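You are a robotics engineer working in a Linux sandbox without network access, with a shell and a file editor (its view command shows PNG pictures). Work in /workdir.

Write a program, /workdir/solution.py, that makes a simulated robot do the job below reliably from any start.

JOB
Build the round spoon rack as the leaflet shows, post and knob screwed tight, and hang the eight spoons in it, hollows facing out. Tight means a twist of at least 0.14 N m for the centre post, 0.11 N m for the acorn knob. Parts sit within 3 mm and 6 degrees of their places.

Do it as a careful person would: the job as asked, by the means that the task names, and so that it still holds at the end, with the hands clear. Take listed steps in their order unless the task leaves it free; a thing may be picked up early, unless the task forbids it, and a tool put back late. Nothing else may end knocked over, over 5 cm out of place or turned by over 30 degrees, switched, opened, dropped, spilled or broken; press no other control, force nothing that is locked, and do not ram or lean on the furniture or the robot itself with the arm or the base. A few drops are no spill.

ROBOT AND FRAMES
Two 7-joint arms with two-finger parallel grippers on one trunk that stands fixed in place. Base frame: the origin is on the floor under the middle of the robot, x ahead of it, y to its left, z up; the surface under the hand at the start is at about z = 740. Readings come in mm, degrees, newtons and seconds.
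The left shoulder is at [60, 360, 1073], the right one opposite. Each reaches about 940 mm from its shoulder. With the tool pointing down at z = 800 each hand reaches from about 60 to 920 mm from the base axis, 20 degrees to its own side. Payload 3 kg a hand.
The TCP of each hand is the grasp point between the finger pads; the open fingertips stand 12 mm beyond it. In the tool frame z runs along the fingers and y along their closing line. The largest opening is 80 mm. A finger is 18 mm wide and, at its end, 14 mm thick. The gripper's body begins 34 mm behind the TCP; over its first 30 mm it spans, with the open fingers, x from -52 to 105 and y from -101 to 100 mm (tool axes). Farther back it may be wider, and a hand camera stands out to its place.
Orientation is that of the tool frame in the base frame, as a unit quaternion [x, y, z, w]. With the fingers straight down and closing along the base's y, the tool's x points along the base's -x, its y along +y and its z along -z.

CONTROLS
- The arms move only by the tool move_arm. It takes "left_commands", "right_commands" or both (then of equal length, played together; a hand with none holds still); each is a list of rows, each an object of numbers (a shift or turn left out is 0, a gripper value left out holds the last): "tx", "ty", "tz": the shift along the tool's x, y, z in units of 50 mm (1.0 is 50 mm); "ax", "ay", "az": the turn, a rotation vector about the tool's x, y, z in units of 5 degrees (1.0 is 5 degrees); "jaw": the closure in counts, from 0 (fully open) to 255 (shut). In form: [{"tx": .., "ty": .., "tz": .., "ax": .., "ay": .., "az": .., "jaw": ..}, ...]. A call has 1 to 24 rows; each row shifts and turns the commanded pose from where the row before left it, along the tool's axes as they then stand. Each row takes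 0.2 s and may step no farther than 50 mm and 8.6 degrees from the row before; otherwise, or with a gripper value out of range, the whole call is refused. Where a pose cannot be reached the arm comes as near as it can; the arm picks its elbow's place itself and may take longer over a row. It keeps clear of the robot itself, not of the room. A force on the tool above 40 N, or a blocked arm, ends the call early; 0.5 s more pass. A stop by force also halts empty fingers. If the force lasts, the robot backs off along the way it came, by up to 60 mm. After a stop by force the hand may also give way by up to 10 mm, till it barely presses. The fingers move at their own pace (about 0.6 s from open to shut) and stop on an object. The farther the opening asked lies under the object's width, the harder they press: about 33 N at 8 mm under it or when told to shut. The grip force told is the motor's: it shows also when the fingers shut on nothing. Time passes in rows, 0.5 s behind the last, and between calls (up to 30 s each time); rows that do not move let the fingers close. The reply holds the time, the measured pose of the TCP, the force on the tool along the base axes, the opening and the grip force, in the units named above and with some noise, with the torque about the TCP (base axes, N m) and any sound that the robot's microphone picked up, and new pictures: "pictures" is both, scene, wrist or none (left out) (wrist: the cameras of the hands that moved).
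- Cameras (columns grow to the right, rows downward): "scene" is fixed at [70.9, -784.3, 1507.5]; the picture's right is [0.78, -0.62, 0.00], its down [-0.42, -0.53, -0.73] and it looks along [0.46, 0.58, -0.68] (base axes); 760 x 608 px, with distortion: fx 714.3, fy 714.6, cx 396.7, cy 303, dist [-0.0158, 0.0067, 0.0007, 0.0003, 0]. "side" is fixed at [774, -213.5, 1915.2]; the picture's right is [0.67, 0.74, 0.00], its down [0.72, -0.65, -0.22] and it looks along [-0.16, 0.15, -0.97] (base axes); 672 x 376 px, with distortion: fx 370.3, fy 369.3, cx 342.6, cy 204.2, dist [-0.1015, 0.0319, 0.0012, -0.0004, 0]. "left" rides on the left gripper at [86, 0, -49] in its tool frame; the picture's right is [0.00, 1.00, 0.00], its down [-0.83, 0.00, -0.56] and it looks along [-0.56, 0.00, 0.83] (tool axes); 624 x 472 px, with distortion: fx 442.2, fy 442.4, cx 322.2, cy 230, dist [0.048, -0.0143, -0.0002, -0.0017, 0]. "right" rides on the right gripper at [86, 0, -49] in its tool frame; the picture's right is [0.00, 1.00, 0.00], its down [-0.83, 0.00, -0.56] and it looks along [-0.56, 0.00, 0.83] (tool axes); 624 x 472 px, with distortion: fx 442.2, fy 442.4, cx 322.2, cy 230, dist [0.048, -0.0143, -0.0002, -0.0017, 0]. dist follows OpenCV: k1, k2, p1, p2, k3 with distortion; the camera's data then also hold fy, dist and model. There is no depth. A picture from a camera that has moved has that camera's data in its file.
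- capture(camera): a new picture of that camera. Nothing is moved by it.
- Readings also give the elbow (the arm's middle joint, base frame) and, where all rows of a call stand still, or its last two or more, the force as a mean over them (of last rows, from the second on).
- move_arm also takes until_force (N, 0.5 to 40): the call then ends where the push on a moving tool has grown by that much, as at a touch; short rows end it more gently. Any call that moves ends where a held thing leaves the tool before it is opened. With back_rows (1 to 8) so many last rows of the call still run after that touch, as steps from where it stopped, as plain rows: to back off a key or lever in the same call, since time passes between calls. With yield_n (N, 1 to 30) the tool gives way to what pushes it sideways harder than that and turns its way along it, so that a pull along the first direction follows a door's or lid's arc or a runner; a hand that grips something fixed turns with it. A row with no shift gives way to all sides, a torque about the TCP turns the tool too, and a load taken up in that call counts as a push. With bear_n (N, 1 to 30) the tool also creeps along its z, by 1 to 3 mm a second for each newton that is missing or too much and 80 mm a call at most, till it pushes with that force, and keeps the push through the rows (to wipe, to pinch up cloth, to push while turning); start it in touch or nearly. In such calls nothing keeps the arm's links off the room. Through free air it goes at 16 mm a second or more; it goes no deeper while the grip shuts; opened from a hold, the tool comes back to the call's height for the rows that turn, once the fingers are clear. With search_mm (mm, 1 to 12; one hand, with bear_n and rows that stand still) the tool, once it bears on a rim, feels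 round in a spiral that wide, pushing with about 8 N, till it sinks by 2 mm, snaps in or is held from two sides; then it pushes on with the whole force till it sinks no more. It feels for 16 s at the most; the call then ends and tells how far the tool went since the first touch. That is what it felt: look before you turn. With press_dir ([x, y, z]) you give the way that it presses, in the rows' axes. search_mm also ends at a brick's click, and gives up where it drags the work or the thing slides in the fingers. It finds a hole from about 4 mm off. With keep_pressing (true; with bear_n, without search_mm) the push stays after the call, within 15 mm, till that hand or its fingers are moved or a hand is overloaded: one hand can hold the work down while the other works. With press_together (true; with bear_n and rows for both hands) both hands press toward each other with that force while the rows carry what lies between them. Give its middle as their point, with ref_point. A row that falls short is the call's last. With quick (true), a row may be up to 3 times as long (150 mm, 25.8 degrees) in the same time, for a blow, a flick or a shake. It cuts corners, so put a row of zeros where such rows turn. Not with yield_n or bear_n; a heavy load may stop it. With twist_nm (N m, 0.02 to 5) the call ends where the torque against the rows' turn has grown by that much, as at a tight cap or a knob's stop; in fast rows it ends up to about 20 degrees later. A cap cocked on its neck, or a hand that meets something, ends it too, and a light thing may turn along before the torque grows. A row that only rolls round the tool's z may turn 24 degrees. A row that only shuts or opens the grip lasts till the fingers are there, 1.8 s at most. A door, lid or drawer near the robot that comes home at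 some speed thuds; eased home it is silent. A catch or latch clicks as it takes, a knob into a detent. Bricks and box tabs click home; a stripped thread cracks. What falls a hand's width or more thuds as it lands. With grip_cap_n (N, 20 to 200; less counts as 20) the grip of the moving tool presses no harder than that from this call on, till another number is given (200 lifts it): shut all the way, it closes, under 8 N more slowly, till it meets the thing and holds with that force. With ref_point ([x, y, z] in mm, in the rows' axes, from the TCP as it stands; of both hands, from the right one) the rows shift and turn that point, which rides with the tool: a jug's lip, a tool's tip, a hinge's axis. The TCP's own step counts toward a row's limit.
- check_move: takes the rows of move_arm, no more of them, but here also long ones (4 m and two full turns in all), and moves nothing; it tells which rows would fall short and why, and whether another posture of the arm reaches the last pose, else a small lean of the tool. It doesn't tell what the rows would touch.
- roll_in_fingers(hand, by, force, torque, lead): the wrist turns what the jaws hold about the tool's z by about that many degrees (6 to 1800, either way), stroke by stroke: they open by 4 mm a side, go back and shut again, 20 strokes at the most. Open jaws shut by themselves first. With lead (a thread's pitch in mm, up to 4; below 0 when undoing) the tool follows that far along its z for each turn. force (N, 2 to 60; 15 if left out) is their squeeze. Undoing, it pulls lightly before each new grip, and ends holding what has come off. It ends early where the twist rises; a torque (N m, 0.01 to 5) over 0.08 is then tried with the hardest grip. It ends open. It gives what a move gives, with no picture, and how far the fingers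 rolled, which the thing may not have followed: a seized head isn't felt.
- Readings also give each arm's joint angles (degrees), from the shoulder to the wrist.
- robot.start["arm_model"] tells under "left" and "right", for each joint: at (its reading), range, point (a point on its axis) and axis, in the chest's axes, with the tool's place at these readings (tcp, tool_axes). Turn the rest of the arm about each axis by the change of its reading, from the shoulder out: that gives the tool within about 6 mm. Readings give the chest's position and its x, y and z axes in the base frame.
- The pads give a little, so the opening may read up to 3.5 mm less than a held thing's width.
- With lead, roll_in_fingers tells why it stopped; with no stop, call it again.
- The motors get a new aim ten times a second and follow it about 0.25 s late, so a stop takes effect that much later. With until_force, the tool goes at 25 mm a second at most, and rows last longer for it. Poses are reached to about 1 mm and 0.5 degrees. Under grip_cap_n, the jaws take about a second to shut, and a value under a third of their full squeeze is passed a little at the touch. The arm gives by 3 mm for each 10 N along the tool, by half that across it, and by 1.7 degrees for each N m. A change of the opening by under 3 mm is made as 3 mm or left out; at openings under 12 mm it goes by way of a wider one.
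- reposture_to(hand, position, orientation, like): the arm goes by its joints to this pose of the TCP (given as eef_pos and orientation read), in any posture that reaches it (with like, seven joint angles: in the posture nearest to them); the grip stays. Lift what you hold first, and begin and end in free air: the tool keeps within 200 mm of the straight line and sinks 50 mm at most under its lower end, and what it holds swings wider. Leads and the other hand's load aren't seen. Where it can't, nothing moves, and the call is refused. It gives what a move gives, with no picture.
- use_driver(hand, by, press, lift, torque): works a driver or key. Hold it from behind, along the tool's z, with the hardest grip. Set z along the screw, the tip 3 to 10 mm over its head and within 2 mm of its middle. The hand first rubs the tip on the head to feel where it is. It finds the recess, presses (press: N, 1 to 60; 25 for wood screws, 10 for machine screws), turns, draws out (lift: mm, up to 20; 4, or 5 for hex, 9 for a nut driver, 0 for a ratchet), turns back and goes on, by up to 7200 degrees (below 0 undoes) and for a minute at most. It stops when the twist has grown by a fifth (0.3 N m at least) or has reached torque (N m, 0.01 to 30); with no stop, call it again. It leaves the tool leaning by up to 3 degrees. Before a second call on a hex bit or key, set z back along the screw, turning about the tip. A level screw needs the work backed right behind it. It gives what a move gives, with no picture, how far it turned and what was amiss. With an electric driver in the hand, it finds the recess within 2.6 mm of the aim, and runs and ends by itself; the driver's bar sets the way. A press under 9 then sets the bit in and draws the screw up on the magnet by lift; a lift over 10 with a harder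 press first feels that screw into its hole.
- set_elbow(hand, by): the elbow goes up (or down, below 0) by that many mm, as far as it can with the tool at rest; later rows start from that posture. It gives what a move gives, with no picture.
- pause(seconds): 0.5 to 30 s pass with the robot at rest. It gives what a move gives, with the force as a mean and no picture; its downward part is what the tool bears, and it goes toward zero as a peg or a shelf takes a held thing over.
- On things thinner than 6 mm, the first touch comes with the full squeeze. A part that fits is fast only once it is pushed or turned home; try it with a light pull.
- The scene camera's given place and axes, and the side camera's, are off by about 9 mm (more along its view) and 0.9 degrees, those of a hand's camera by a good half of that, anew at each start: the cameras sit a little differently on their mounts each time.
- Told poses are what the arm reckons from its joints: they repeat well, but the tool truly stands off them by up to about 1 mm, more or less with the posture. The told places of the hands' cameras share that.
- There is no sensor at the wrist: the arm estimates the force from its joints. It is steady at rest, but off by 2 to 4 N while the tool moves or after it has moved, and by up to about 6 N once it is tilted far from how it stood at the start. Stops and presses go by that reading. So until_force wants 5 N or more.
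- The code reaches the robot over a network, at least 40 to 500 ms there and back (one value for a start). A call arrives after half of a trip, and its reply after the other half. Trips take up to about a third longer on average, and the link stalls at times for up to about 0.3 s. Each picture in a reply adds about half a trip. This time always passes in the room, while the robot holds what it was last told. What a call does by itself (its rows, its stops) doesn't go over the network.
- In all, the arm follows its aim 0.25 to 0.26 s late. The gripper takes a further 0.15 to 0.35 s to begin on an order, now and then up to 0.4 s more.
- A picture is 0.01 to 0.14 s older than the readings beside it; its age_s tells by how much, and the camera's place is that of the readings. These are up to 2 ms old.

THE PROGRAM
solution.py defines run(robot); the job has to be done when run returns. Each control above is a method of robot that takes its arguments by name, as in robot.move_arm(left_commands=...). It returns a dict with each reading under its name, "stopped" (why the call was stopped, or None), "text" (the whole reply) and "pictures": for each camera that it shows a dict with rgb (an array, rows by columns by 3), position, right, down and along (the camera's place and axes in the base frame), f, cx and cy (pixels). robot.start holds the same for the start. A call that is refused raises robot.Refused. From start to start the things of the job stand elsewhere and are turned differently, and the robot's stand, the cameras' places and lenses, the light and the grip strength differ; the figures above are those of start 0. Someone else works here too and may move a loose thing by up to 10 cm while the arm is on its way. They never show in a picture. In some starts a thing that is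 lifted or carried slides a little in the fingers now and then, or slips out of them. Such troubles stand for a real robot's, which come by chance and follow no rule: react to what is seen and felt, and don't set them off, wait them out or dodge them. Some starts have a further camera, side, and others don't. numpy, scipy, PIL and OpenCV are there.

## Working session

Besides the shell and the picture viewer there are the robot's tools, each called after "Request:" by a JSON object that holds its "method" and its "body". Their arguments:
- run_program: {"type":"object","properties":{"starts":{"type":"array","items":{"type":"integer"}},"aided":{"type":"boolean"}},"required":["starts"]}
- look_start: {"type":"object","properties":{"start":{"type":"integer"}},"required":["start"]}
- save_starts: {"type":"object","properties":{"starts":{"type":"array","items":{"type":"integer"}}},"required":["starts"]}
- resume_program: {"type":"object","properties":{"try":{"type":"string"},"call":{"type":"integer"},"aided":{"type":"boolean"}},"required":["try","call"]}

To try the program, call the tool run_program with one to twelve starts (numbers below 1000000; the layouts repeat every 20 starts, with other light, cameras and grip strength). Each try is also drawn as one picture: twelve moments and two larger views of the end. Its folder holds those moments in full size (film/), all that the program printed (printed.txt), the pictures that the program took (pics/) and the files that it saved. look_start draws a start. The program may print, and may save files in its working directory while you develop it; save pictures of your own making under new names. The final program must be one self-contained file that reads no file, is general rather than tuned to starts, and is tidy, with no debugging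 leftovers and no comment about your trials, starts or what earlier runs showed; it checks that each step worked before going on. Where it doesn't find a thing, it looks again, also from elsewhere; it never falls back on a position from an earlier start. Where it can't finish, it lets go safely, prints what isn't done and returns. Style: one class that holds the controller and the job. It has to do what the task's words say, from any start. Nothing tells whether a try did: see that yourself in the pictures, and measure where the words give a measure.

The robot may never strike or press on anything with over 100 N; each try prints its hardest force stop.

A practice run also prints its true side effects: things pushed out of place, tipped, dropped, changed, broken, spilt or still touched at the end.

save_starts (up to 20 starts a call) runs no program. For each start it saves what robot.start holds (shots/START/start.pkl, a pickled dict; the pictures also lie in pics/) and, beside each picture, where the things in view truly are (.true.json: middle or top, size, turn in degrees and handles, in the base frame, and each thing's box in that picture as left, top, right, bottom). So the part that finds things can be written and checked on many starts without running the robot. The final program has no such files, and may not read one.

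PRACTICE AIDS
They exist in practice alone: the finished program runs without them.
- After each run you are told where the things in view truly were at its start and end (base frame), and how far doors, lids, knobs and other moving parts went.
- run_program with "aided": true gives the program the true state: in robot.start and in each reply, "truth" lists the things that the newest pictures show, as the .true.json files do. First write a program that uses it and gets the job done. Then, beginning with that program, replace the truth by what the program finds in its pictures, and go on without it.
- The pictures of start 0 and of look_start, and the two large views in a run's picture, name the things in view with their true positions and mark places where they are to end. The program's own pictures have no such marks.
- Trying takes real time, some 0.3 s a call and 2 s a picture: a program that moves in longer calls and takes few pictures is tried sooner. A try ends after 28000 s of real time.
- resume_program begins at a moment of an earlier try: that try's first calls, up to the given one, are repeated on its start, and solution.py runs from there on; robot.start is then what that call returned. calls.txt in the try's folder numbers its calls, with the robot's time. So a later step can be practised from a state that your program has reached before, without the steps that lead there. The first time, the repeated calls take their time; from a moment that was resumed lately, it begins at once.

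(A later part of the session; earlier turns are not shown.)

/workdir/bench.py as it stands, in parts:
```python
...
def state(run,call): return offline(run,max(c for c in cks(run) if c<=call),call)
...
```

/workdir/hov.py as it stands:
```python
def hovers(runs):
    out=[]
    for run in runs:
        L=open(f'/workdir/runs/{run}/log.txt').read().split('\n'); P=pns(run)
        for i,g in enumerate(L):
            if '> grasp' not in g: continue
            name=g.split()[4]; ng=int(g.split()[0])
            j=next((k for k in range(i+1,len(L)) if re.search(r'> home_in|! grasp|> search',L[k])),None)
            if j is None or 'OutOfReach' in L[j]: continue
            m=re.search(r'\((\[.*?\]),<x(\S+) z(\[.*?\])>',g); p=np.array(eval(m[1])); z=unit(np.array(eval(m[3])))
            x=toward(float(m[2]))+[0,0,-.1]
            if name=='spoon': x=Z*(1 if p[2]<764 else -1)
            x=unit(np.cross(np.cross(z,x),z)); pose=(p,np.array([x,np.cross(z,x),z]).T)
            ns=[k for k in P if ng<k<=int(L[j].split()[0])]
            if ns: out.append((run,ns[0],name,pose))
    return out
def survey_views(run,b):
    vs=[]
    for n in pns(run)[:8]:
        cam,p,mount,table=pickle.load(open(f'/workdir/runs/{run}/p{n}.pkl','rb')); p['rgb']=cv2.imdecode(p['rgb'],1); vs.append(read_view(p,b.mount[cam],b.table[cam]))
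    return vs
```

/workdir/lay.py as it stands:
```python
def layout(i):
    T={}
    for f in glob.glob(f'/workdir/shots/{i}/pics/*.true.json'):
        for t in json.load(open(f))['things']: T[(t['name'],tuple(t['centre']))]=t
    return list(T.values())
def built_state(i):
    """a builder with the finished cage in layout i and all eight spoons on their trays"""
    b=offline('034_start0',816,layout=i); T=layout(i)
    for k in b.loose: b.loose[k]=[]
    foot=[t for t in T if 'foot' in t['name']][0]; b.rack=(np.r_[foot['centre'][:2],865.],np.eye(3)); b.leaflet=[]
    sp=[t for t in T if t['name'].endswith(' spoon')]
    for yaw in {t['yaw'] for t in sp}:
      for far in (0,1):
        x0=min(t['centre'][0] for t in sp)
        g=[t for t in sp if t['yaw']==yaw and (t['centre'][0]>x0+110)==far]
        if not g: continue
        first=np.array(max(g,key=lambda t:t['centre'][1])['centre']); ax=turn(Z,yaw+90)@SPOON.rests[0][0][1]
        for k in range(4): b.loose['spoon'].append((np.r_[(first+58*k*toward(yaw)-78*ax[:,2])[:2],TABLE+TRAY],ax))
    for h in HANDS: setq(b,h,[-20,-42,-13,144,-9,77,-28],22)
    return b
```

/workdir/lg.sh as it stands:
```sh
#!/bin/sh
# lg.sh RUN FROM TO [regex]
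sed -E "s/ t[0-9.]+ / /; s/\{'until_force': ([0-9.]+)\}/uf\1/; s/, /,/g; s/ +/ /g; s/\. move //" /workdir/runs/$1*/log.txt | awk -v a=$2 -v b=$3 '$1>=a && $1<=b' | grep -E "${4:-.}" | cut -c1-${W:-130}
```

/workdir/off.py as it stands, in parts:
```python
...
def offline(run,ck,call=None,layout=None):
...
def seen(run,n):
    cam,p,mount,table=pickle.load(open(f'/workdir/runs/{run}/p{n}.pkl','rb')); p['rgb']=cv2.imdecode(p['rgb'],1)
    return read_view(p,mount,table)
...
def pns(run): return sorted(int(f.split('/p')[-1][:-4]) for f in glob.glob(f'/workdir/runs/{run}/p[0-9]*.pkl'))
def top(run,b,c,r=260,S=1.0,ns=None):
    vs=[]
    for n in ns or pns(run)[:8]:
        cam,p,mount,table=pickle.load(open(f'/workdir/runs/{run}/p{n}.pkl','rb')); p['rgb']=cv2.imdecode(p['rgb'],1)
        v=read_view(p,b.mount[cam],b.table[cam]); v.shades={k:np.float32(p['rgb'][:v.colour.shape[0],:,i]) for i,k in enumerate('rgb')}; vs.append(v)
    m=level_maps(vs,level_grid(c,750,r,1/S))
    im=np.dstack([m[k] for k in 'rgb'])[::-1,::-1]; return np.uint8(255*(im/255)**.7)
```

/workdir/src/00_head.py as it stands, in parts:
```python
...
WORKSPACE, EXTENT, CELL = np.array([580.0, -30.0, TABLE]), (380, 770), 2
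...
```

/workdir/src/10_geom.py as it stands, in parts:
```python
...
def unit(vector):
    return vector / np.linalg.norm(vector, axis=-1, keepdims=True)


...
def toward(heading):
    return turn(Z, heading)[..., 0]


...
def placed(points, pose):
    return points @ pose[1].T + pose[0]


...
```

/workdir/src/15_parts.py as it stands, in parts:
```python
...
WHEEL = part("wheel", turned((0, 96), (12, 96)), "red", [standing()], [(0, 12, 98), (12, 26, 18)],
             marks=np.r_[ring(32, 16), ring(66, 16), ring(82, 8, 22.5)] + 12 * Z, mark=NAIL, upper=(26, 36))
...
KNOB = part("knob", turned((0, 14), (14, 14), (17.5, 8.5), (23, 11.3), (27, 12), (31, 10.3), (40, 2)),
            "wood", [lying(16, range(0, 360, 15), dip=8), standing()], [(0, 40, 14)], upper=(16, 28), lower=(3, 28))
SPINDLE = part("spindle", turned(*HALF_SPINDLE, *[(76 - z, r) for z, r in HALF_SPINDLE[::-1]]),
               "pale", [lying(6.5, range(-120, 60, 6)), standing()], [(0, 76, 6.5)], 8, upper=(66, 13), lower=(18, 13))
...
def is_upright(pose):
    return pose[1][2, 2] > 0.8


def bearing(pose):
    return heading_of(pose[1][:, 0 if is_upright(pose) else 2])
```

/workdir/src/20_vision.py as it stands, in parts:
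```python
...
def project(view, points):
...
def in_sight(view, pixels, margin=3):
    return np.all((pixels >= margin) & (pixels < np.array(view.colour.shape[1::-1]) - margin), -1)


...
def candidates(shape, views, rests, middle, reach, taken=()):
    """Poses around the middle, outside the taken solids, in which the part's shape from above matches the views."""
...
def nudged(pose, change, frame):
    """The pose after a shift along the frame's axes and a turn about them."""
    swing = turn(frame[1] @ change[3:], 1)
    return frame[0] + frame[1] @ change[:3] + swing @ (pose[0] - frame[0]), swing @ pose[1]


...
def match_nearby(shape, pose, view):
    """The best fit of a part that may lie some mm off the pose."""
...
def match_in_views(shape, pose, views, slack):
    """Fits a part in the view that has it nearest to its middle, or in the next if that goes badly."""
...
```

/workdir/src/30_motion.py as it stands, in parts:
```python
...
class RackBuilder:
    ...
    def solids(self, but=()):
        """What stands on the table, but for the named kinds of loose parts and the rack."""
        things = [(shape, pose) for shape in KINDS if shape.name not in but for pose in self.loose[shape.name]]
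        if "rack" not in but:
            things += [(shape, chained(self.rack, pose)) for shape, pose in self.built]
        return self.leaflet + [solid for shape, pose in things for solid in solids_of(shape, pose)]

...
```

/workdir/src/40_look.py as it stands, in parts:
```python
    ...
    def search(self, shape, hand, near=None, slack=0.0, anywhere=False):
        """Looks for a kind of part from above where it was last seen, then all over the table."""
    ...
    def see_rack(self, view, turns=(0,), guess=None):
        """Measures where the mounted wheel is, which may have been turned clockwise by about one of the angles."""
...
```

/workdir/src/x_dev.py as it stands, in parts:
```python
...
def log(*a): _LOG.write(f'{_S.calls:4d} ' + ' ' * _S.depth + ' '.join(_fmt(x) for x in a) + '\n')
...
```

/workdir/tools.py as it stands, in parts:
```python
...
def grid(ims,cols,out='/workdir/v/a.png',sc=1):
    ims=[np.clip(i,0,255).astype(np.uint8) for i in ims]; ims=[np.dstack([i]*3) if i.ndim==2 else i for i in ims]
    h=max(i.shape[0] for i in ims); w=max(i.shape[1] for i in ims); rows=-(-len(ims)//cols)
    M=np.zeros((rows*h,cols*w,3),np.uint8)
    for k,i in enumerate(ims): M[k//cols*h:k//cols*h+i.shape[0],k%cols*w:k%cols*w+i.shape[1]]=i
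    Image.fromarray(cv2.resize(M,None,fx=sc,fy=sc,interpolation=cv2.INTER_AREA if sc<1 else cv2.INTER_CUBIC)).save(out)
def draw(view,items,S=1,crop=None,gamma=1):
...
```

```bash
cd /workdir && cat tools.py | head -60; W=200 ./lg.sh 048_start120 40 52 '>|!'; python3 -c "
exec(open('bench.py').read())
print(pns('048_start120'))"
```

```text
import json,glob,pickle,sys,os,time
from PIL import Image
for f in ('00_head','10_geom','15_parts','20_vision'): exec(open(f'/workdir/src/{f}.py').read())
np.set_printoptions(precision=2,suppress=True,linewidth=200)
def pic(f):
    f=f.replace('.png','').replace('.json','')
    d={k:np.array(v) if isinstance(v,list) else v for k,v in json.load(open(f+'.json')).items()}; d['rgb']=np.array(Image.open(f+'.png').convert('RGB')); d['file']=f; return d
def pics(run,cam='*'):
    fs=sorted(glob.glob(f'/workdir/runs/{run}/pics/*_{cam}.png'),key=lambda f:int(os.path.basename(f).split('_')[0]))
    return [pic(f) for f in fs if f.endswith(('left.png','right.png')) and not os.path.basename(f).startswith('000')]
def grid(ims,cols,out='/workdir/v/a.png',sc=1):
    ims=[np.clip(i,0,255).astype(np.uint8) for i in ims]; ims=[np.dstack([i]*3) if i.ndim==2 else i for i in ims]
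    h=max(i.shape[0] for i in ims); w=max(i.shape[1] for i in ims); rows=-(-len(ims)//cols)
    M=np.zeros((rows*h,cols*w,3),np.uint8)
    for k,i in enumerate(ims): M[k//cols*h:k//cols*h+i.shape[0],k%cols*w:k%cols*w+i.shape[1]]=i
    Image.fromarray(cv2.resize(M,None,fx=sc,fy=sc,interpolation=cv2.INTER_AREA if sc<1 else cv2.INTER_CUBIC)).save(out)
def draw(view,items,S=1,crop=None,gamma=1):
    im=cv2.resize(np.clip(255*(view.picture['rgb']/255.)**gamma,0,255).astype(np.uint8),None,fx=S,fy=S,interpolation=cv2.INTER_CUBIC)
    for shape,pose in items:
        _,px,_=outline(shape,pose,view)
        for p in px: cv2.circle(im,tuple(((p*S+(S-1)/2)*16).astype(int)),8 if S<3 else 16,(0,255,0),-1,cv2.LINE_AA,4)
        for p in project(view,placed(shape.marks,pose)):
            if abs(p).max()<3000: cv2.circle(im,tuple(((p*S+(S-1)/2)*16).astype(int)),16,(0,255,255),-1,cv2.LINE_AA,4)
    if crop is not None:
        c=np.concatenate([outline(sh,po,view)[1] for sh,po in items]); 
        if len(c):
            lo=np.maximum(0,(c.min(0)-crop)*S).astype(int); hi=((c.max(0)+crop)*S).astype(int); im=im[lo[1]:hi[1],lo[0]:hi[0]]
    return im
D0={'right':np.r_[2.02,-1.39,15.85,0.116,-0.984,0.32],'left':np.r_[2.69,-1.22,6.38,-0.3,-0.29,0.31]}
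def pk(run,name):
    d=pickle.load(open(f'/workdir/runs/{run}_start0/{name}.pkl','rb')); return d
def V0(run,name,hand='right'):
    d=pk(run,name); return read_view(d,D0[hand],TC[hand])
TC={'right':table_colour([pk('003','k0'),pk('003','p0')]),'left':table_colour([pk('017','a0')])}
def rect(view,origin,u,v,ur,vr,S=5,step=10):
    us=np.arange(ur[0],ur[1],1/S); vs=np.arange(vr[1],vr[0],-1/S)
    P=origin+us[None,:,None]*u+vs[:,None,None]*v
    im=sample(view.picture['rgb'],project(view,P)).copy(); im=np.uint8(255*(im/255.)**.7)
    for a in range(int(np.ceil(ur[0]/step))*step,ur[1],step):
        x=int((a-ur[0])*S); im[::3,x]=(0,255,255); cv2.putText(im,str(a),(x+1,10),0,.35,(255,255,0),1)
    for a in range(int(np.ceil(vr[0]/step))*step,vr[1],step):
        y=min(int((vr[1]-a)*S),len(im)-1); im[y,::3]=(0,255,255); cv2.putText(im,str(a),(1,y-1),0,.35,(255,255,0),1)
    return im
 46 > take_stock (view3,view5,view7,view9,view13,view15,view17,view19)
 46 > attempt mount_wheel
 46 > mount_wheel
 46 > make_room
 46 > upend knob
 46 > fetch knob
 46 > pick knob
 46 > grasp left knob ([566.1,-94.7,756.0],<x0.7 z[-56.7,-0.7,-8.0]>)
 51 > home_in left [0.0,0.0,0.0] [562.7,-95.4,758.1] <x0.1 z[10.0,0.0,-56.4]> (14,6)
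[3, 5, 7, 9, 13, 15, 17, 19, 21, 23, 25, 27, 29, 31, 36, 38, 40, 42, 44, 46, 50]
```

```bash
cd /workdir && cat > t.py <<'EOF'
exec(open('bench.py').read())
run='048_start120'; b=offline(run,46); vs=survey_views(run,b)
p=b.loose['knob'][0]; v=seen(run,50); m=match_nearby(KNOB,p,v); print(m)
c=placed(KNOB.middle,p)
ims=[draw(v,[(KNOB,m.pose)],3,40,.7)]
for h in range(0,360,30):
    q=nudged(p,np.r_[0,0,0,0,0,h],(c,np.eye(3))); m=match_nearby(KNOB,q,v); print(h,round(m.outline,2),bearing(m.pose).round())
b.loose['knob']=[]
for rests in KNOB.rests:
  for q in candidates(KNOB,vs,rests,WORKSPACE,EXTENT,b.solids(but=('knob',))):
    m=match_in_views(KNOB,q,vs,0); print(q[0].round(),bearing(q).round(),is_upright(q),round(m.outline,2),bearing(m.pose).round())
for u in vs:
    if in_sight(u,project(u,c)): ims.append(draw(u,[(KNOB,p)],5,25,.7))
ims.append(top(run,b,c,100,2))
grid(ims,4)
EOF
python3 t.py
```

```text
namespace(pose=(array([565.64, -95.42, 756.  ]), array([[ 0.14,  0.  , -0.99],
       [ 0.  , -1.  , -0.  ],
       [-0.99,  0.  , -0.14]])), marks=np.int64(0), outline=np.float64(0.8065022700395712))
0 0.81 -180.0
30 0.79 -180.0
60 0.32 -144.0
90 0.26 -86.0
120 0.27 -63.0
150 0.31 -21.0
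180 0.3 11.0
210 0.29 22.0
240 0.26 63.0
270 0.25 84.0
300 0.33 145.0
330 0.79 180.0
[565. -94. 756.] 180.0 False 0.83 -180.0
[703. 204. 756.] -120.0 False 0.31 -106.0
[468. 263. 756.] 90.0 False 0.23 88.0
[491. 106. 756.] -75.0 False 0.35 -65.0
[799. 329. 756.] 45.0 False 0.36 37.0
[729. 236. 756.] 60.0 False 0.31 60.0
[484. 149. 756.] 90.0 False 0.18 93.0
[548. -96. 740.] 0.0 True 0.3 0.0
[ 468. -338.  740.] 0.0 True 0.27 0.0
[ 490. -202.  740.] 0.0 True 0.2 0.0
[ 546. -208.  740.] 0.0 True 0.33 0.0
[ 524. -354.  740.] 0.0 True 0.32 0.0
[ 520. -594.  740.] 0.0 True 0.3 0.0
[ 568. -514.  740.] 0.0 True 0.32 0.0
```

View /workdir/v/a.png

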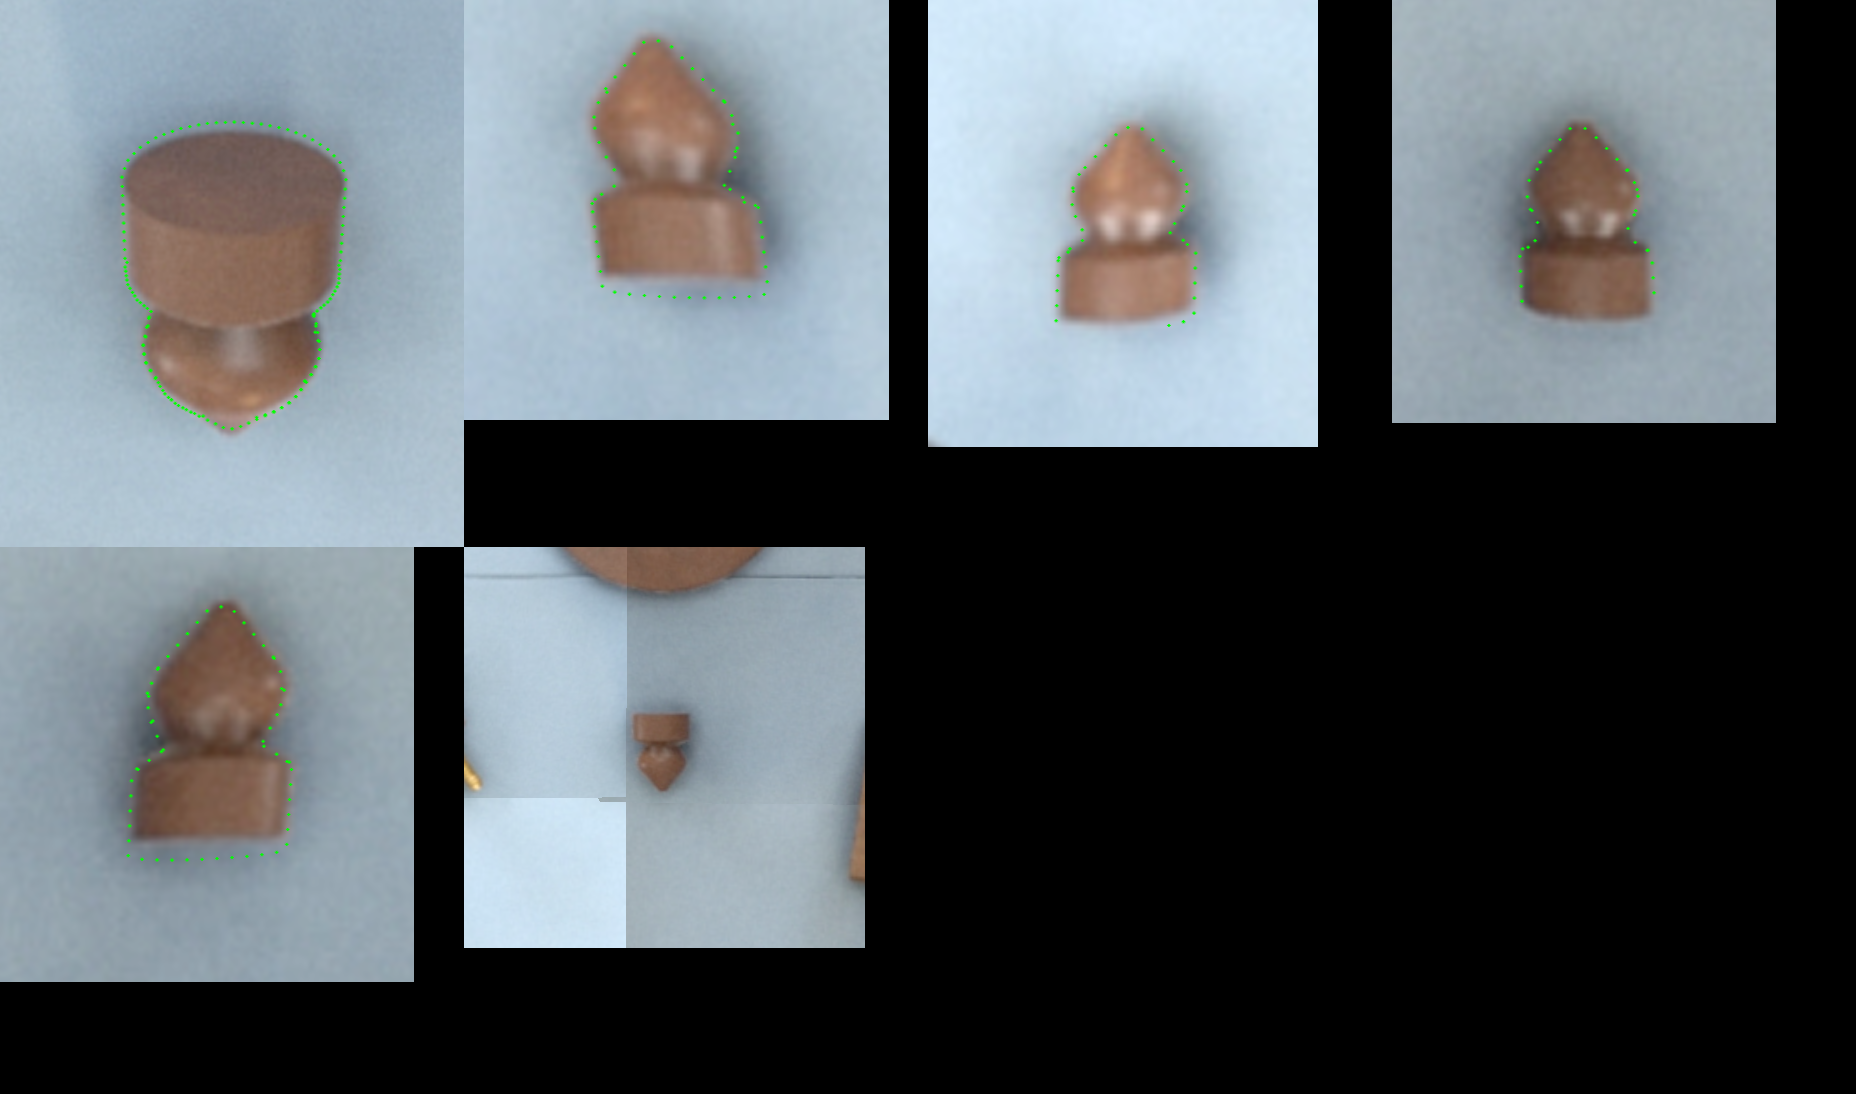

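```bash
cd /workdir && W=125 ./lg.sh 048_start129 356 404 | grep -v 'wall' | head -75; W=125 ./lg.sh 048_start129 440 462
```

```text
 356 r [373.8,-452.1,917.3] F[0.0,-0.3,-1.4] Tz-0.12 w12.0 q[-10,-18,-4,163,-11,44,-29] 
 356 < pick = True
 356 > come_over ((9.00,([545.6,-156.2,867.0],<x-93.1 z[0.0,0.0,57.3]>),-250.61),(8.25,([545.6,-156.2,867.0],<x-93.1 z[0.0,0.
 357 . repo r [517.8,-169.3,1048.6] F[-0.3,-0.9,-1.0] Tz-0.12 w12.0 q[4,-3,16,125,9,66,41] 
 358 . repo r [545.8,-156.5,1018.0] F[-0.9,-0.7,-0.6] Tz-0.19 w12.0 q[4,4,17,121,7,63,43] 
 358 < come_over = 15
 358 > fit_in ([-46.2,-19.1,2.0],<x0.0 z[0.0,0.0,57.3]>) -25.61 10.00 20
 359 r [545.8,-156.4,960.9] F[-0.1,0.2,-0.6] Tz-0.17 w12.0 q[10,8,12,124,7,55,42] 
 359 > check_rack
 360 < check_rack = view360
 360 > see_load right view360
 360 < see_load = {pose=([546.7,-157.0,893.8],<x-48.3 z[-0.2,0.5,57.3]>) marks=0 outline=0.97 worth=0.97}
 360 > insert ([545.2,-156.4,867.0],<x-92.5 z[0.0,0.0,57.3]>) -25.61 10.00 20 [0.0,0.0,0.0]
 360 > home_in right [-12.7,-0.0,65.9] [545.2,-156.4,877.0] <x154.5 z[-9.1,4.6,-56.4]> (11,7,3)
 361 r [544.6,-156.0,955.3] F[-0.3,1.5,-1.4] Tz-0.13 w12.0 q[9,8,12,125,7,54,42] uf14 
 362 r [544.2,-156.9,951.4] F[-0.1,0.5,-0.9] Tz-0.25 w12.0 q[9,9,12,125,7,54,41] uf14 
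 363 r [544.9,-156.8,947.3] F[0.5,1.1,-1.1] Tz-0.12 w12.0 q[9,9,12,125,7,53,41] uf14 
 363 < home_in = [544.6,-156.4,944.1]
 363 > lower right [544.6,-156.4,934.1] 8
 364 r [545.5,-156.5,936.2] F[0.8,-0.4,-5.1] Tz-0.08 w12.0 q[9,10,12,126,7,52,41] uf8 STOP stopped in row 4 (right hand): the
 365 r [545.1,-156.3,935.6] F[-0.3,0.1,-0.6] Tz-0.09 w12.0 q[9,10,12,126,7,51,41] uf8 STOP stopped in row 2 (right hand): the
 366 r [544.1,-156.8,935.9] F[1.1,0.2,-1.9] Tz-0.13 w12.0 q[9,10,12,126,7,51,41] 
 366 < lower = 1.76
 366 > lower right [544.6,-156.4,934.1] 20
 367 r [545.5,-156.9,929.6] F[-2.5,-2.1,14.9] Tz-0.22 w12.0 q[10,11,12,126,7,50,42] uf20 
 368 r [545.1,-156.9,929.9] F[1.6,0.1,0.0] Tz-0.13 w12.0 q[10,11,12,126,7,50,41] 
 368 < lower = -4.24
 368 < insert = -4.24
 368 < fit_in = -4.24
 368 > let_go right 50 spare=11
 369 r [544.1,-156.2,930.1] F[-0.3,0.4,-0.6] Tz-0.21 w22.8 q[10,11,12,126,7,50,41] 
 370 r [544.0,-156.6,979.9] F[0.9,0.5,-0.8] Tz-0.03 w22.8 q[9,6,12,124,8,57,42] 
 370 < attempt = True
 370 > attempt mount_spindle
 370 > mount_spindle
 370 > fetch spindle
 370 > pick spindle
 370 > grasp right spindle ([366.1,-412.0,746.0],<x0.0 z[0.0,0.0,57.3]>)
 371 r [543.9,-156.5,979.7] F[0.8,0.4,-0.7] Tz-0.03 w22.8 q[9,6,12,124,8,57,42] 
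 372 . repo r [512.0,-179.1,1002.5] F[0.6,0.5,-0.3] Tz-0.17 w22.8 q[8,-2,11,130,9,59,40] 
 373 . repo r [366.0,-412.6,876.8] F[0.1,1.7,-0.4] Tz-0.08 w22.8 q[-10,-13,0,166,3,37,9] 
 375 r [367.1,-411.0,847.1] F[0.1,0.3,-0.7] Tz-0.18 w22.8 q[-10,-6,0,166,4,30,9] 
 375 > home_in right [0.0,0.0,0.0] [366.8,-411.2,812.0] <x157.5 z[-9.2,3.8,-56.4]> (14,6)
 376 r [366.9,-411.0,826.1] F[-0.9,0.3,0.3] Tz-0.07 w22.8 q[-10,-2,0,166,5,26,9] uf14 
 377 r [367.1,-411.1,818.0] F[-0.8,0.1,-0.8] Tz-0.13 w22.8 q[-10,0,0,165,5,24,8] uf14 
 377 < home_in = [366.5,-411.6,812.0]
 378 r [367.3,-411.3,811.7] F[-0.3,0.5,-1.4] Tz-0.15 w22.8 q[-10,2,0,165,5,23,8] uf10 
 378 > close_on right spindle ([366.8,-411.2,746.0],<x0.0 z[0.0,0.0,57.3]>) 66 13 1.50
 379 r [367.2,-411.3,811.8] F[-0.3,0.6,-1.2] Tz-0.14 w12.0 q[-10,2,0,165,5,23,8] 
 380 r [366.2,-411.3,842.1] F[0.7,-0.1,-1.1] Tz-0.21 w12.0 q[-10,-5,0,166,4,29,9] 
 381 r [366.5,-411.3,917.1] F[-0.1,0.1,-2.6] Tz-0.1 w12.0 q[-10,-21,0,165,3,46,10] 
 381 < pick = True
 381 > come_over ((9.00,([517.0,-182.3,867.0],<x-92.5 z[0.0,0.0,57.3]>),-204.99),(8.25,([517.0,-182.3,867.0],<x-92.5 z[0.0,0.
 382 . repo r [516.8,-182.8,1018.3] F[0.3,-0.5,-1.4] Tz-0.11 w12.0 q[7,-1,14,126,0,65,1] 
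 382 < come_over = 15
 382 > fit_in ([-19.1,-46.2,2.0],<x0.0 z[0.0,0.0,57.3]>) 20.01 10.00 20
 383 r [517.1,-181.8,960.7] F[0.9,-0.7,-0.2] Tz-0.21 w12.0 q[7,4,14,129,-1,57,2] 
 383 > check_rack
 384 < check_rack = view384
 384 > see_load right view384
 384 < see_load = {pose=([519.1,-181.4,893.1],<x42.5 z[-2.1,-0.9,57.3]>) marks=0 outline=0.93 worth=0.93}
 384 > insert ([515.4,-183.7,867.0],<x-90.2 z[0.0,0.0,57.3]>) 20.01 10.00 20 [0.0,0.0,0.0]
 384 > home_in right [-13.8,-0.0,66.3] [515.4,-183.7,877.0] <x-159.7 z[-11.4,-4.5,-56.0]> (11,7,3)
 385 r [516.0,-183.4,956.3] F[-0.7,-0.5,-0.8] Tz-0.16 w12.0 q[7,6,14,128,-2,59,2] uf14 
 386 r [515.9,-183.2,952.2] F[0.8,0.8,-0.3] Tz-0.15 w12.0 q[7,6,14,128,-2,59,2] uf14 
 387 r [515.7,-183.2,948.0] F[0.8,-0.5,-0.7] Tz-0.12 w12.0 q[7,6,14,128,-2,58,2] uf14 
 387 < home_in = [516.6,-182.7,944.7]
 387 > lower right [516.6,-182.7,934.7] 8
 388 r [516.7,-183.3,942.5] F[0.0,-0.2,0.8] Tz-0.12 w12.0 q[14,7,8,128,-1,57,2] uf8 STOP stopped in row 4 (right hand): the f
 389 r [516.9,-182.8,942.4] F[-0.3,0.3,-0.9] Tz-0.19 w12.0 q[14,7,8,128,-1,57,2] uf8 STOP stopped in row 3 (right hand): the 
 390 r [515.6,-183.4,942.6] F[-0.6,0.3,-2.1] Tz-0.17 w12.0 q[14,7,8,129,-1,57,2] 
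 390 < lower = 7.93
 390 < insert = 7.93
 391 r [516.1,-182.6,951.8] F[0.5,-1.1,-2.1] Tz-0.31 w12.0 q[14,6,8,128,-1,59,2] 
 392 r [514.5,-183.6,962.6] F[0.4,0.8,-1.1] Tz-0.11 w12.0 q[14,4,8,128,-1,60,2] 
 440 . repo r [543.3,-249.8,1018.6] F[-0.8,0.5,-1.1] Tz-0.18 w12.0 q[1,0,6,125,18,66,49] 
 440 < come_over = 4
 440 > fit_in ([46.2,-19.1,2.0],<x0.0 z[0.0,0.0,57.3]>) -51.61 10.00 20
 441 r [543.4,-249.9,961.2] F[-0.2,0.7,-1.0] Tz-0.14 w12.0 q[1,5,6,128,19,59,47] 
 441 > check_rack
 442 < check_rack = view442
 442 > see_load right view442
 442 < see_load = {pose=([544.3,-251.0,892.6],<x-28.8 z[-1.2,1.7,57.3]>) marks=0 outline=0.84 worth=0.84}
 442 > insert ([540.0,-248.6,867.0],<x-90.5 z[0.0,0.0,57.3]>) -51.61 10.00 20 [0.0,0.0,0.0]
 442 > home_in right [-24.7,-0.1,64.0] [540.0,-248.6,877.0] <x129.6 z[-13.5,16.7,-53.1]> (11,7,3)
 443 r [540.5,-249.8,956.6] F[0.6,-0.5,-0.6] Tz-0.16 w12.0 q[1,6,6,128,21,60,45] uf14 
 444 r [541.2,-248.9,952.7] F[0.6,0.6,-0.4] Tz-0.19 w12.0 q[1,6,6,128,21,59,45] uf14 
 445 r [539.7,-249.6,948.8] F[0.1,0.6,-0.3] Tz-0.17 w12.0 q[1,7,6,128,21,59,45] uf14 
 445 < home_in = [541.1,-249.0,945.6]
 445 > lower right [541.1,-249.0,935.6] 8
 446 r [540.9,-249.6,943.2] F[-0.7,0.5,0.5] Tz-0.2 w12.0 q[1,7,6,129,21,58,45] uf8 STOP stopped in row 3 (right hand): the fo
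 447 r [541.2,-249.8,943.1] F[0.3,2.0,0.4] Tz-0.02 w12.0 q[1,7,6,128,21,58,45] uf8 STOP stopped in row 2 (right hand): the fo
 448 r [540.2,-248.4,943.1] F[0.4,1.4,-0.3] Tz-0.05 w12.0 q[1,7,6,129,21,58,45] 
 448 < lower = 7.51
 448 < insert = 7.51
 449 r [540.2,-248.6,953.1] F[0.2,1.1,-1.6] Tz-0.08 w12.0 q[1,6,6,128,21,59,45] 
 450 r [539.5,-249.6,963.0] F[0.3,0.7,-0.8] Tz-0.11 w12.0 q[1,5,6,128,21,60,45] 
 450 > check_rack
 451 < check_rack = view451
 451 > see_load right view451
 451 < see_load = {pose=([537.1,-247.8,894.8],<x-28.7 z[1.9,-0.7,57.3]>) marks=0 outline=0.88 worth=0.88}
 451 > insert ([540.1,-248.6,867.0],<x-90.6 z[0.0,0.0,57.3]>) -51.61 10.00 20 [0.0,0.0,0.0]
 451 > home_in right [-22.9,-1.3,64.3] [540.1,-248.6,877.0] <x130.5 z[-11.6,16.1,-53.7]> (11,7,3)
 452 r [539.5,-249.7,955.8] F[0.7,0.4,-0.9] Tz-0.21 w12.0 q[1,5,6,130,21,57,44] uf14 
 453 r [539.8,-249.6,951.8] F[0.0,1.3,-0.4] Tz-0.09 w12.0 q[1,5,6,130,21,56,44] uf14 
 454 r [540.8,-250.0,947.9] F[-1.4,0.2,0.4] Tz-0.15 w12.0 q[1,6,6,130,21,56,44] uf14 
 454 < home_in = [540.5,-249.4,945.3]
 454 > lower right [540.5,-249.4,935.3] 8
 455 r [540.9,-248.8,942.9] F[-0.3,-0.3,-0.2] Tz-0.13 w12.0 q[1,6,7,130,21,55,44] uf8 STOP stopped in row 4 (right hand): the
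 456 r [540.9,-249.5,942.9] F[-0.5,-0.1,-0.4] Tz-0.2 w12.0 q[1,6,6,130,21,55,44] uf8 STOP stopped in row 3 (right hand): the 
 457 r [539.6,-249.1,942.7] F[-0.4,0.3,-1.2] Tz-0.18 w12.0 q[1,6,7,130,21,55,44] 
 457 < lower = 7.44
 457 > lower right [540.5,-249.4,935.3] 20
 458 r [540.5,-250.1,937.8] F[-1.7,0.8,1.4] Tz-0.24 w12.2 q[1,7,6,130,21,55,43] uf20 STOP stopped in row 4 (right hand): the 
 459 r [540.5,-249.9,937.7] F[-2.0,-0.9,1.1] Tz-0.13 w12.2 q[1,7,6,130,21,55,43] uf20 STOP stopped in row 3 (right hand): the
 460 r [539.8,-248.8,937.5] F[0.4,0.3,-0.6] Tz-0.12 w12.0 q[1,7,6,130,21,55,44] 
 460 < lower = 2.24
 460 < insert = 2.24
 460 < fit_in = 2.24
 460 > let_go right 50 spare=11
 461 r [539.8,-248.7,937.4] F[0.3,0.1,-0.6] Tz-0.12 w23.0 q[1,7,7,130,21,55,44] 
 462 r [539.6,-249.8,987.1] F[0.3,0.3,-1.1] Tz-0.17 w23.0 q[1,2,6,128,20,61,46] 
 462 < attempt = True
 462 wall 1247 cpu 81 {'reposture_to': 259,'capture': 80,'move_arm': 696}
 462 > attempt mount_crown
 462 > mount_crown
 462 > spindle_leans
 462 > find_rack
```

```bash
cd /workdir && cat > t.py <<'EOF'
exec(open('bench.py').read())
rows=[]
for d in sorted(glob.glob('runs/0[34][5678]_*')):
    L=open(d+'/log.txt').read().split('\n'); kind=None; cur=None
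    for l in L:
        if '> attempt' in l: kind=l.split()[-1]
        if '> insert' in l: cur=[]
        if '< lower' in l and cur is not None: cur.append(float(l.split()[-1]))
        if '< insert' in l: rows.append((d[5:],kind,cur)); cur=None
for k in ('mount_spindle','mount_crown','hang_spoon','mount_wheel'):
    a=[r[2] for r in rows if r[1]==k]; print(k,len(a))
    f=np.array([x[0] for x in a]); print(' first',dict(zip(*[x.tolist() for x in np.unique(np.round(f).astype(int),return_counts=True)])))
    g=np.array([x[-1] for x in a if len(x)>1]); 
    if len(g): print(' last',dict(zip(*[x.tolist() for x in np.unique(np.round(g).astype(int),return_counts=True)])))
print([(r[0],r[2]) for r in rows if r[1]=='mount_spindle' and r[2][0]>4])
print([(r[0],r[2]) for r in rows if r[1]=='hang_spoon' and r[2][0]>4])
EOF
python3 t.py; grep -h '< calibrate ' runs/048*/log.txt | cut -c1-130 | grep wheel
```

```text
mount_spindle 296
 first {-2: 3, -1: 34, 0: 64, 1: 60, 2: 31, 3: 26, 4: 23, 5: 21, 6: 14, 7: 5, 8: 9, 9: 6}
 last {-7: 1, -6: 2, -5: 6, -4: 8, -3: 15, -2: 41, -1: 123, 0: 77, 1: 5, 2: 1, 7: 2}
mount_crown 31
 first {0: 6, 1: 21, 2: 2, 5: 1, 18: 1}
 last {-2: 1, -1: 5, 0: 13, 1: 11, 5: 1}
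hang_spoon 214
 first {-3: 3, -2: 3, -1: 30, 0: 62, 1: 87, 2: 22, 3: 5, 87: 1, 88: 1}
mount_wheel 53
 first {-2: 1, -1: 10, 0: 17, 1: 15, 2: 1, 18: 1, 19: 5, 20: 2, 28: 1}
[('036_start43', [7.31, 6.71]), ('036_start43', [6.9, 6.8]), ('036_start43', [7.66]), ('036_start43', [4.9, 0.6]), ('036_start46', [5.26, -2.24]), ('036_start46', [4.01, -0.99]), ('036_start50', [6.43, -0.37]), ('036_start51', [4.01, -1.89]), ('038_start54', [8.88]), ('038_start55', [5.94, -0.86]), ('038_start55', [4.97, -1.33]), ('038_start55', [4.55, -0.45]), ('038_start59', [5.26, -0.54]), ('038_start59', [4.75, -0.65]), ('038_start59', [4.94, -1.06]), ('038_start61', [4.16, -1.64]), ('038_start61', [5.83, -1.87]), ('038_start61', [5.43, -1.97]), ('038_start62', [4.93, -2.57]), ('038_start66', [5.04, -1.36]), ('038_start67', [4.16, -0.84]), ('038_start67', [4.61, -0.69]), ('038_start67', [6.18, -0.52]), ('038_start69', [8.85]), ('038_start69', [7.87]), ('047_start43', [7.72]), ('047_start43', [7.18, -2.82]), ('047_start45', [4.23, -0.87]), ('047_start46', [5.54, -0.76]), ('047_start46', [4.39, -0.71]), ('047_start46', [5.04, -0.96]), ('047_start48', [8.58]), ('047_start48', [5.56, -0.44]), ('047_start48', [4.15, 0.05]), ('047_start49', [4.7, -0.1]), ('047_start49', [8.84]), ('047_start50', [6.02, 0.12]), ('047_start50', [6.97, -0.63]), ('047_start58', [4.62, -0.58]), ('048_start121', [5.59, -0.91]), ('048_start123', [8.8]), ('048_start124', [6.36, -1.74]), ('048_start124', [5.05, -2.15]), ('048_start125', [8.42]), ('048_start125', [5.34, -1.66]), ('048_start125', [8.78]), ('048_start126', [5.29, -0.81]), ('048_start127', [4.13, -0.37]), ('048_start127', [6.13, -0.17]), ('048_start128', [5.44, -0.56]), ('048_start128', [5.32, -0.98]), ('048_start128', [5.95, 0.05]), ('048_start129', [7.93]), ('048_start129',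 [7.51]), ('048_start129', [7.44, 2.24]), ('048_start130', [5.13, -0.57]), ('048_start130', [5.72, -0.08]), ('048_start130', [4.82, -1.18]), ('048_start138', [4.3, -1.6]), ('048_start138', [8.16]), ('048_start138', [7.79]), ('048_start138', [8.28]), ('048_start138', [6.34, -1.86]), ('048_start138', [6.04, -0.06])]
[('048_start128', [86.9]), ('048_start128', [87.64])]
  31     < calibrate wheel = {mount=[-0.43, -3.57, -6.54, 0.39, -0.02, 0.38] met=187 share=1.00}
  31     < calibrate wheel = {mount=[-0.12, 1.98, -2.06, -0.58, -0.02, -0.15] met=192 share=1.00}
  31     < calibrate wheel = {mount=[2.62, 1.3, -6.1, -0.17, 0.1, 0.09] met=190 share=1.00}
  31     < calibrate wheel = {mount=[2.73, -2.71, -3.95, -0.24, -0.08, -0.23] met=189 share=1.00}
  31     < calibrate wheel = {mount=[0.08, 3.7, 8.32, -0.32, -0.46, -0.34] met=193 share=1.00}
  32     < calibrate wheel = {mount=[0.06, 2.36, -4.57, 0.06, -0.17, 0.12] met=191 share=1.00}
  31     < calibrate wheel = {mount=[-0.53, 6.22, -17.97, 0.28, 0.09, -0.04] met=188 share=1.00}
  32     < calibrate wheel = {mount=[-1.72, 2.87, 5.53, 0.6, 0.43, -0.45] met=192 share=1.00}
  31     < calibrate wheel = {mount=[-7.54, -0.79, 3.08, -0.44, -0.2, 0.37] met=189 share=1.00}
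  31     < calibrate wheel = {mount=[3.97, -2.36, -1.95, -0.03, -0.1, 0.45] met=189 share=1.00}
  31     < calibrate wheel = {mount=[1.94, -0.26, -6.5, -0.19, -0.15, -0.96] met=188 share=1.00}
  32     < calibrate wheel = {mount=[3.37, 8.74, 5.5, -0.2, -0.61, -0.05] met=193 share=1.00}
```

```bash
cd /workdir && cat > t.py <<'EOF'
exec(open('bench.py').read())
def ppose(s):
    m=re.search(r'\((\[.*?\]),<x(\S+) z(\[.*?\])>',s); p=np.array(eval(m[1])); z=unit(np.array(eval(m[3]))); x=toward(float(m[2])); x=unit(np.cross(np.cross(z,x),z)); return p,np.array([x,np.cross(z,x),z]).T
run='048_start129'; ims=[]
for l in open(f'runs/{run}/log.txt'):
    if '< see_load' in l and int(l.split()[0]) in (360,384,393,419,442,451):
        n=int(l.split()[0]); v=seen(run,n); b=state(run,n); b.see_rack(v,(0,4,-4))
        im=draw(v,[(SPINDLE,ppose(l)),(WHEEL,b.rack)],2,None,.7); ims.append(im[150:800,330:950])
grid(ims,3)
EOF
python3 t.py
```

```text
(no output)
```

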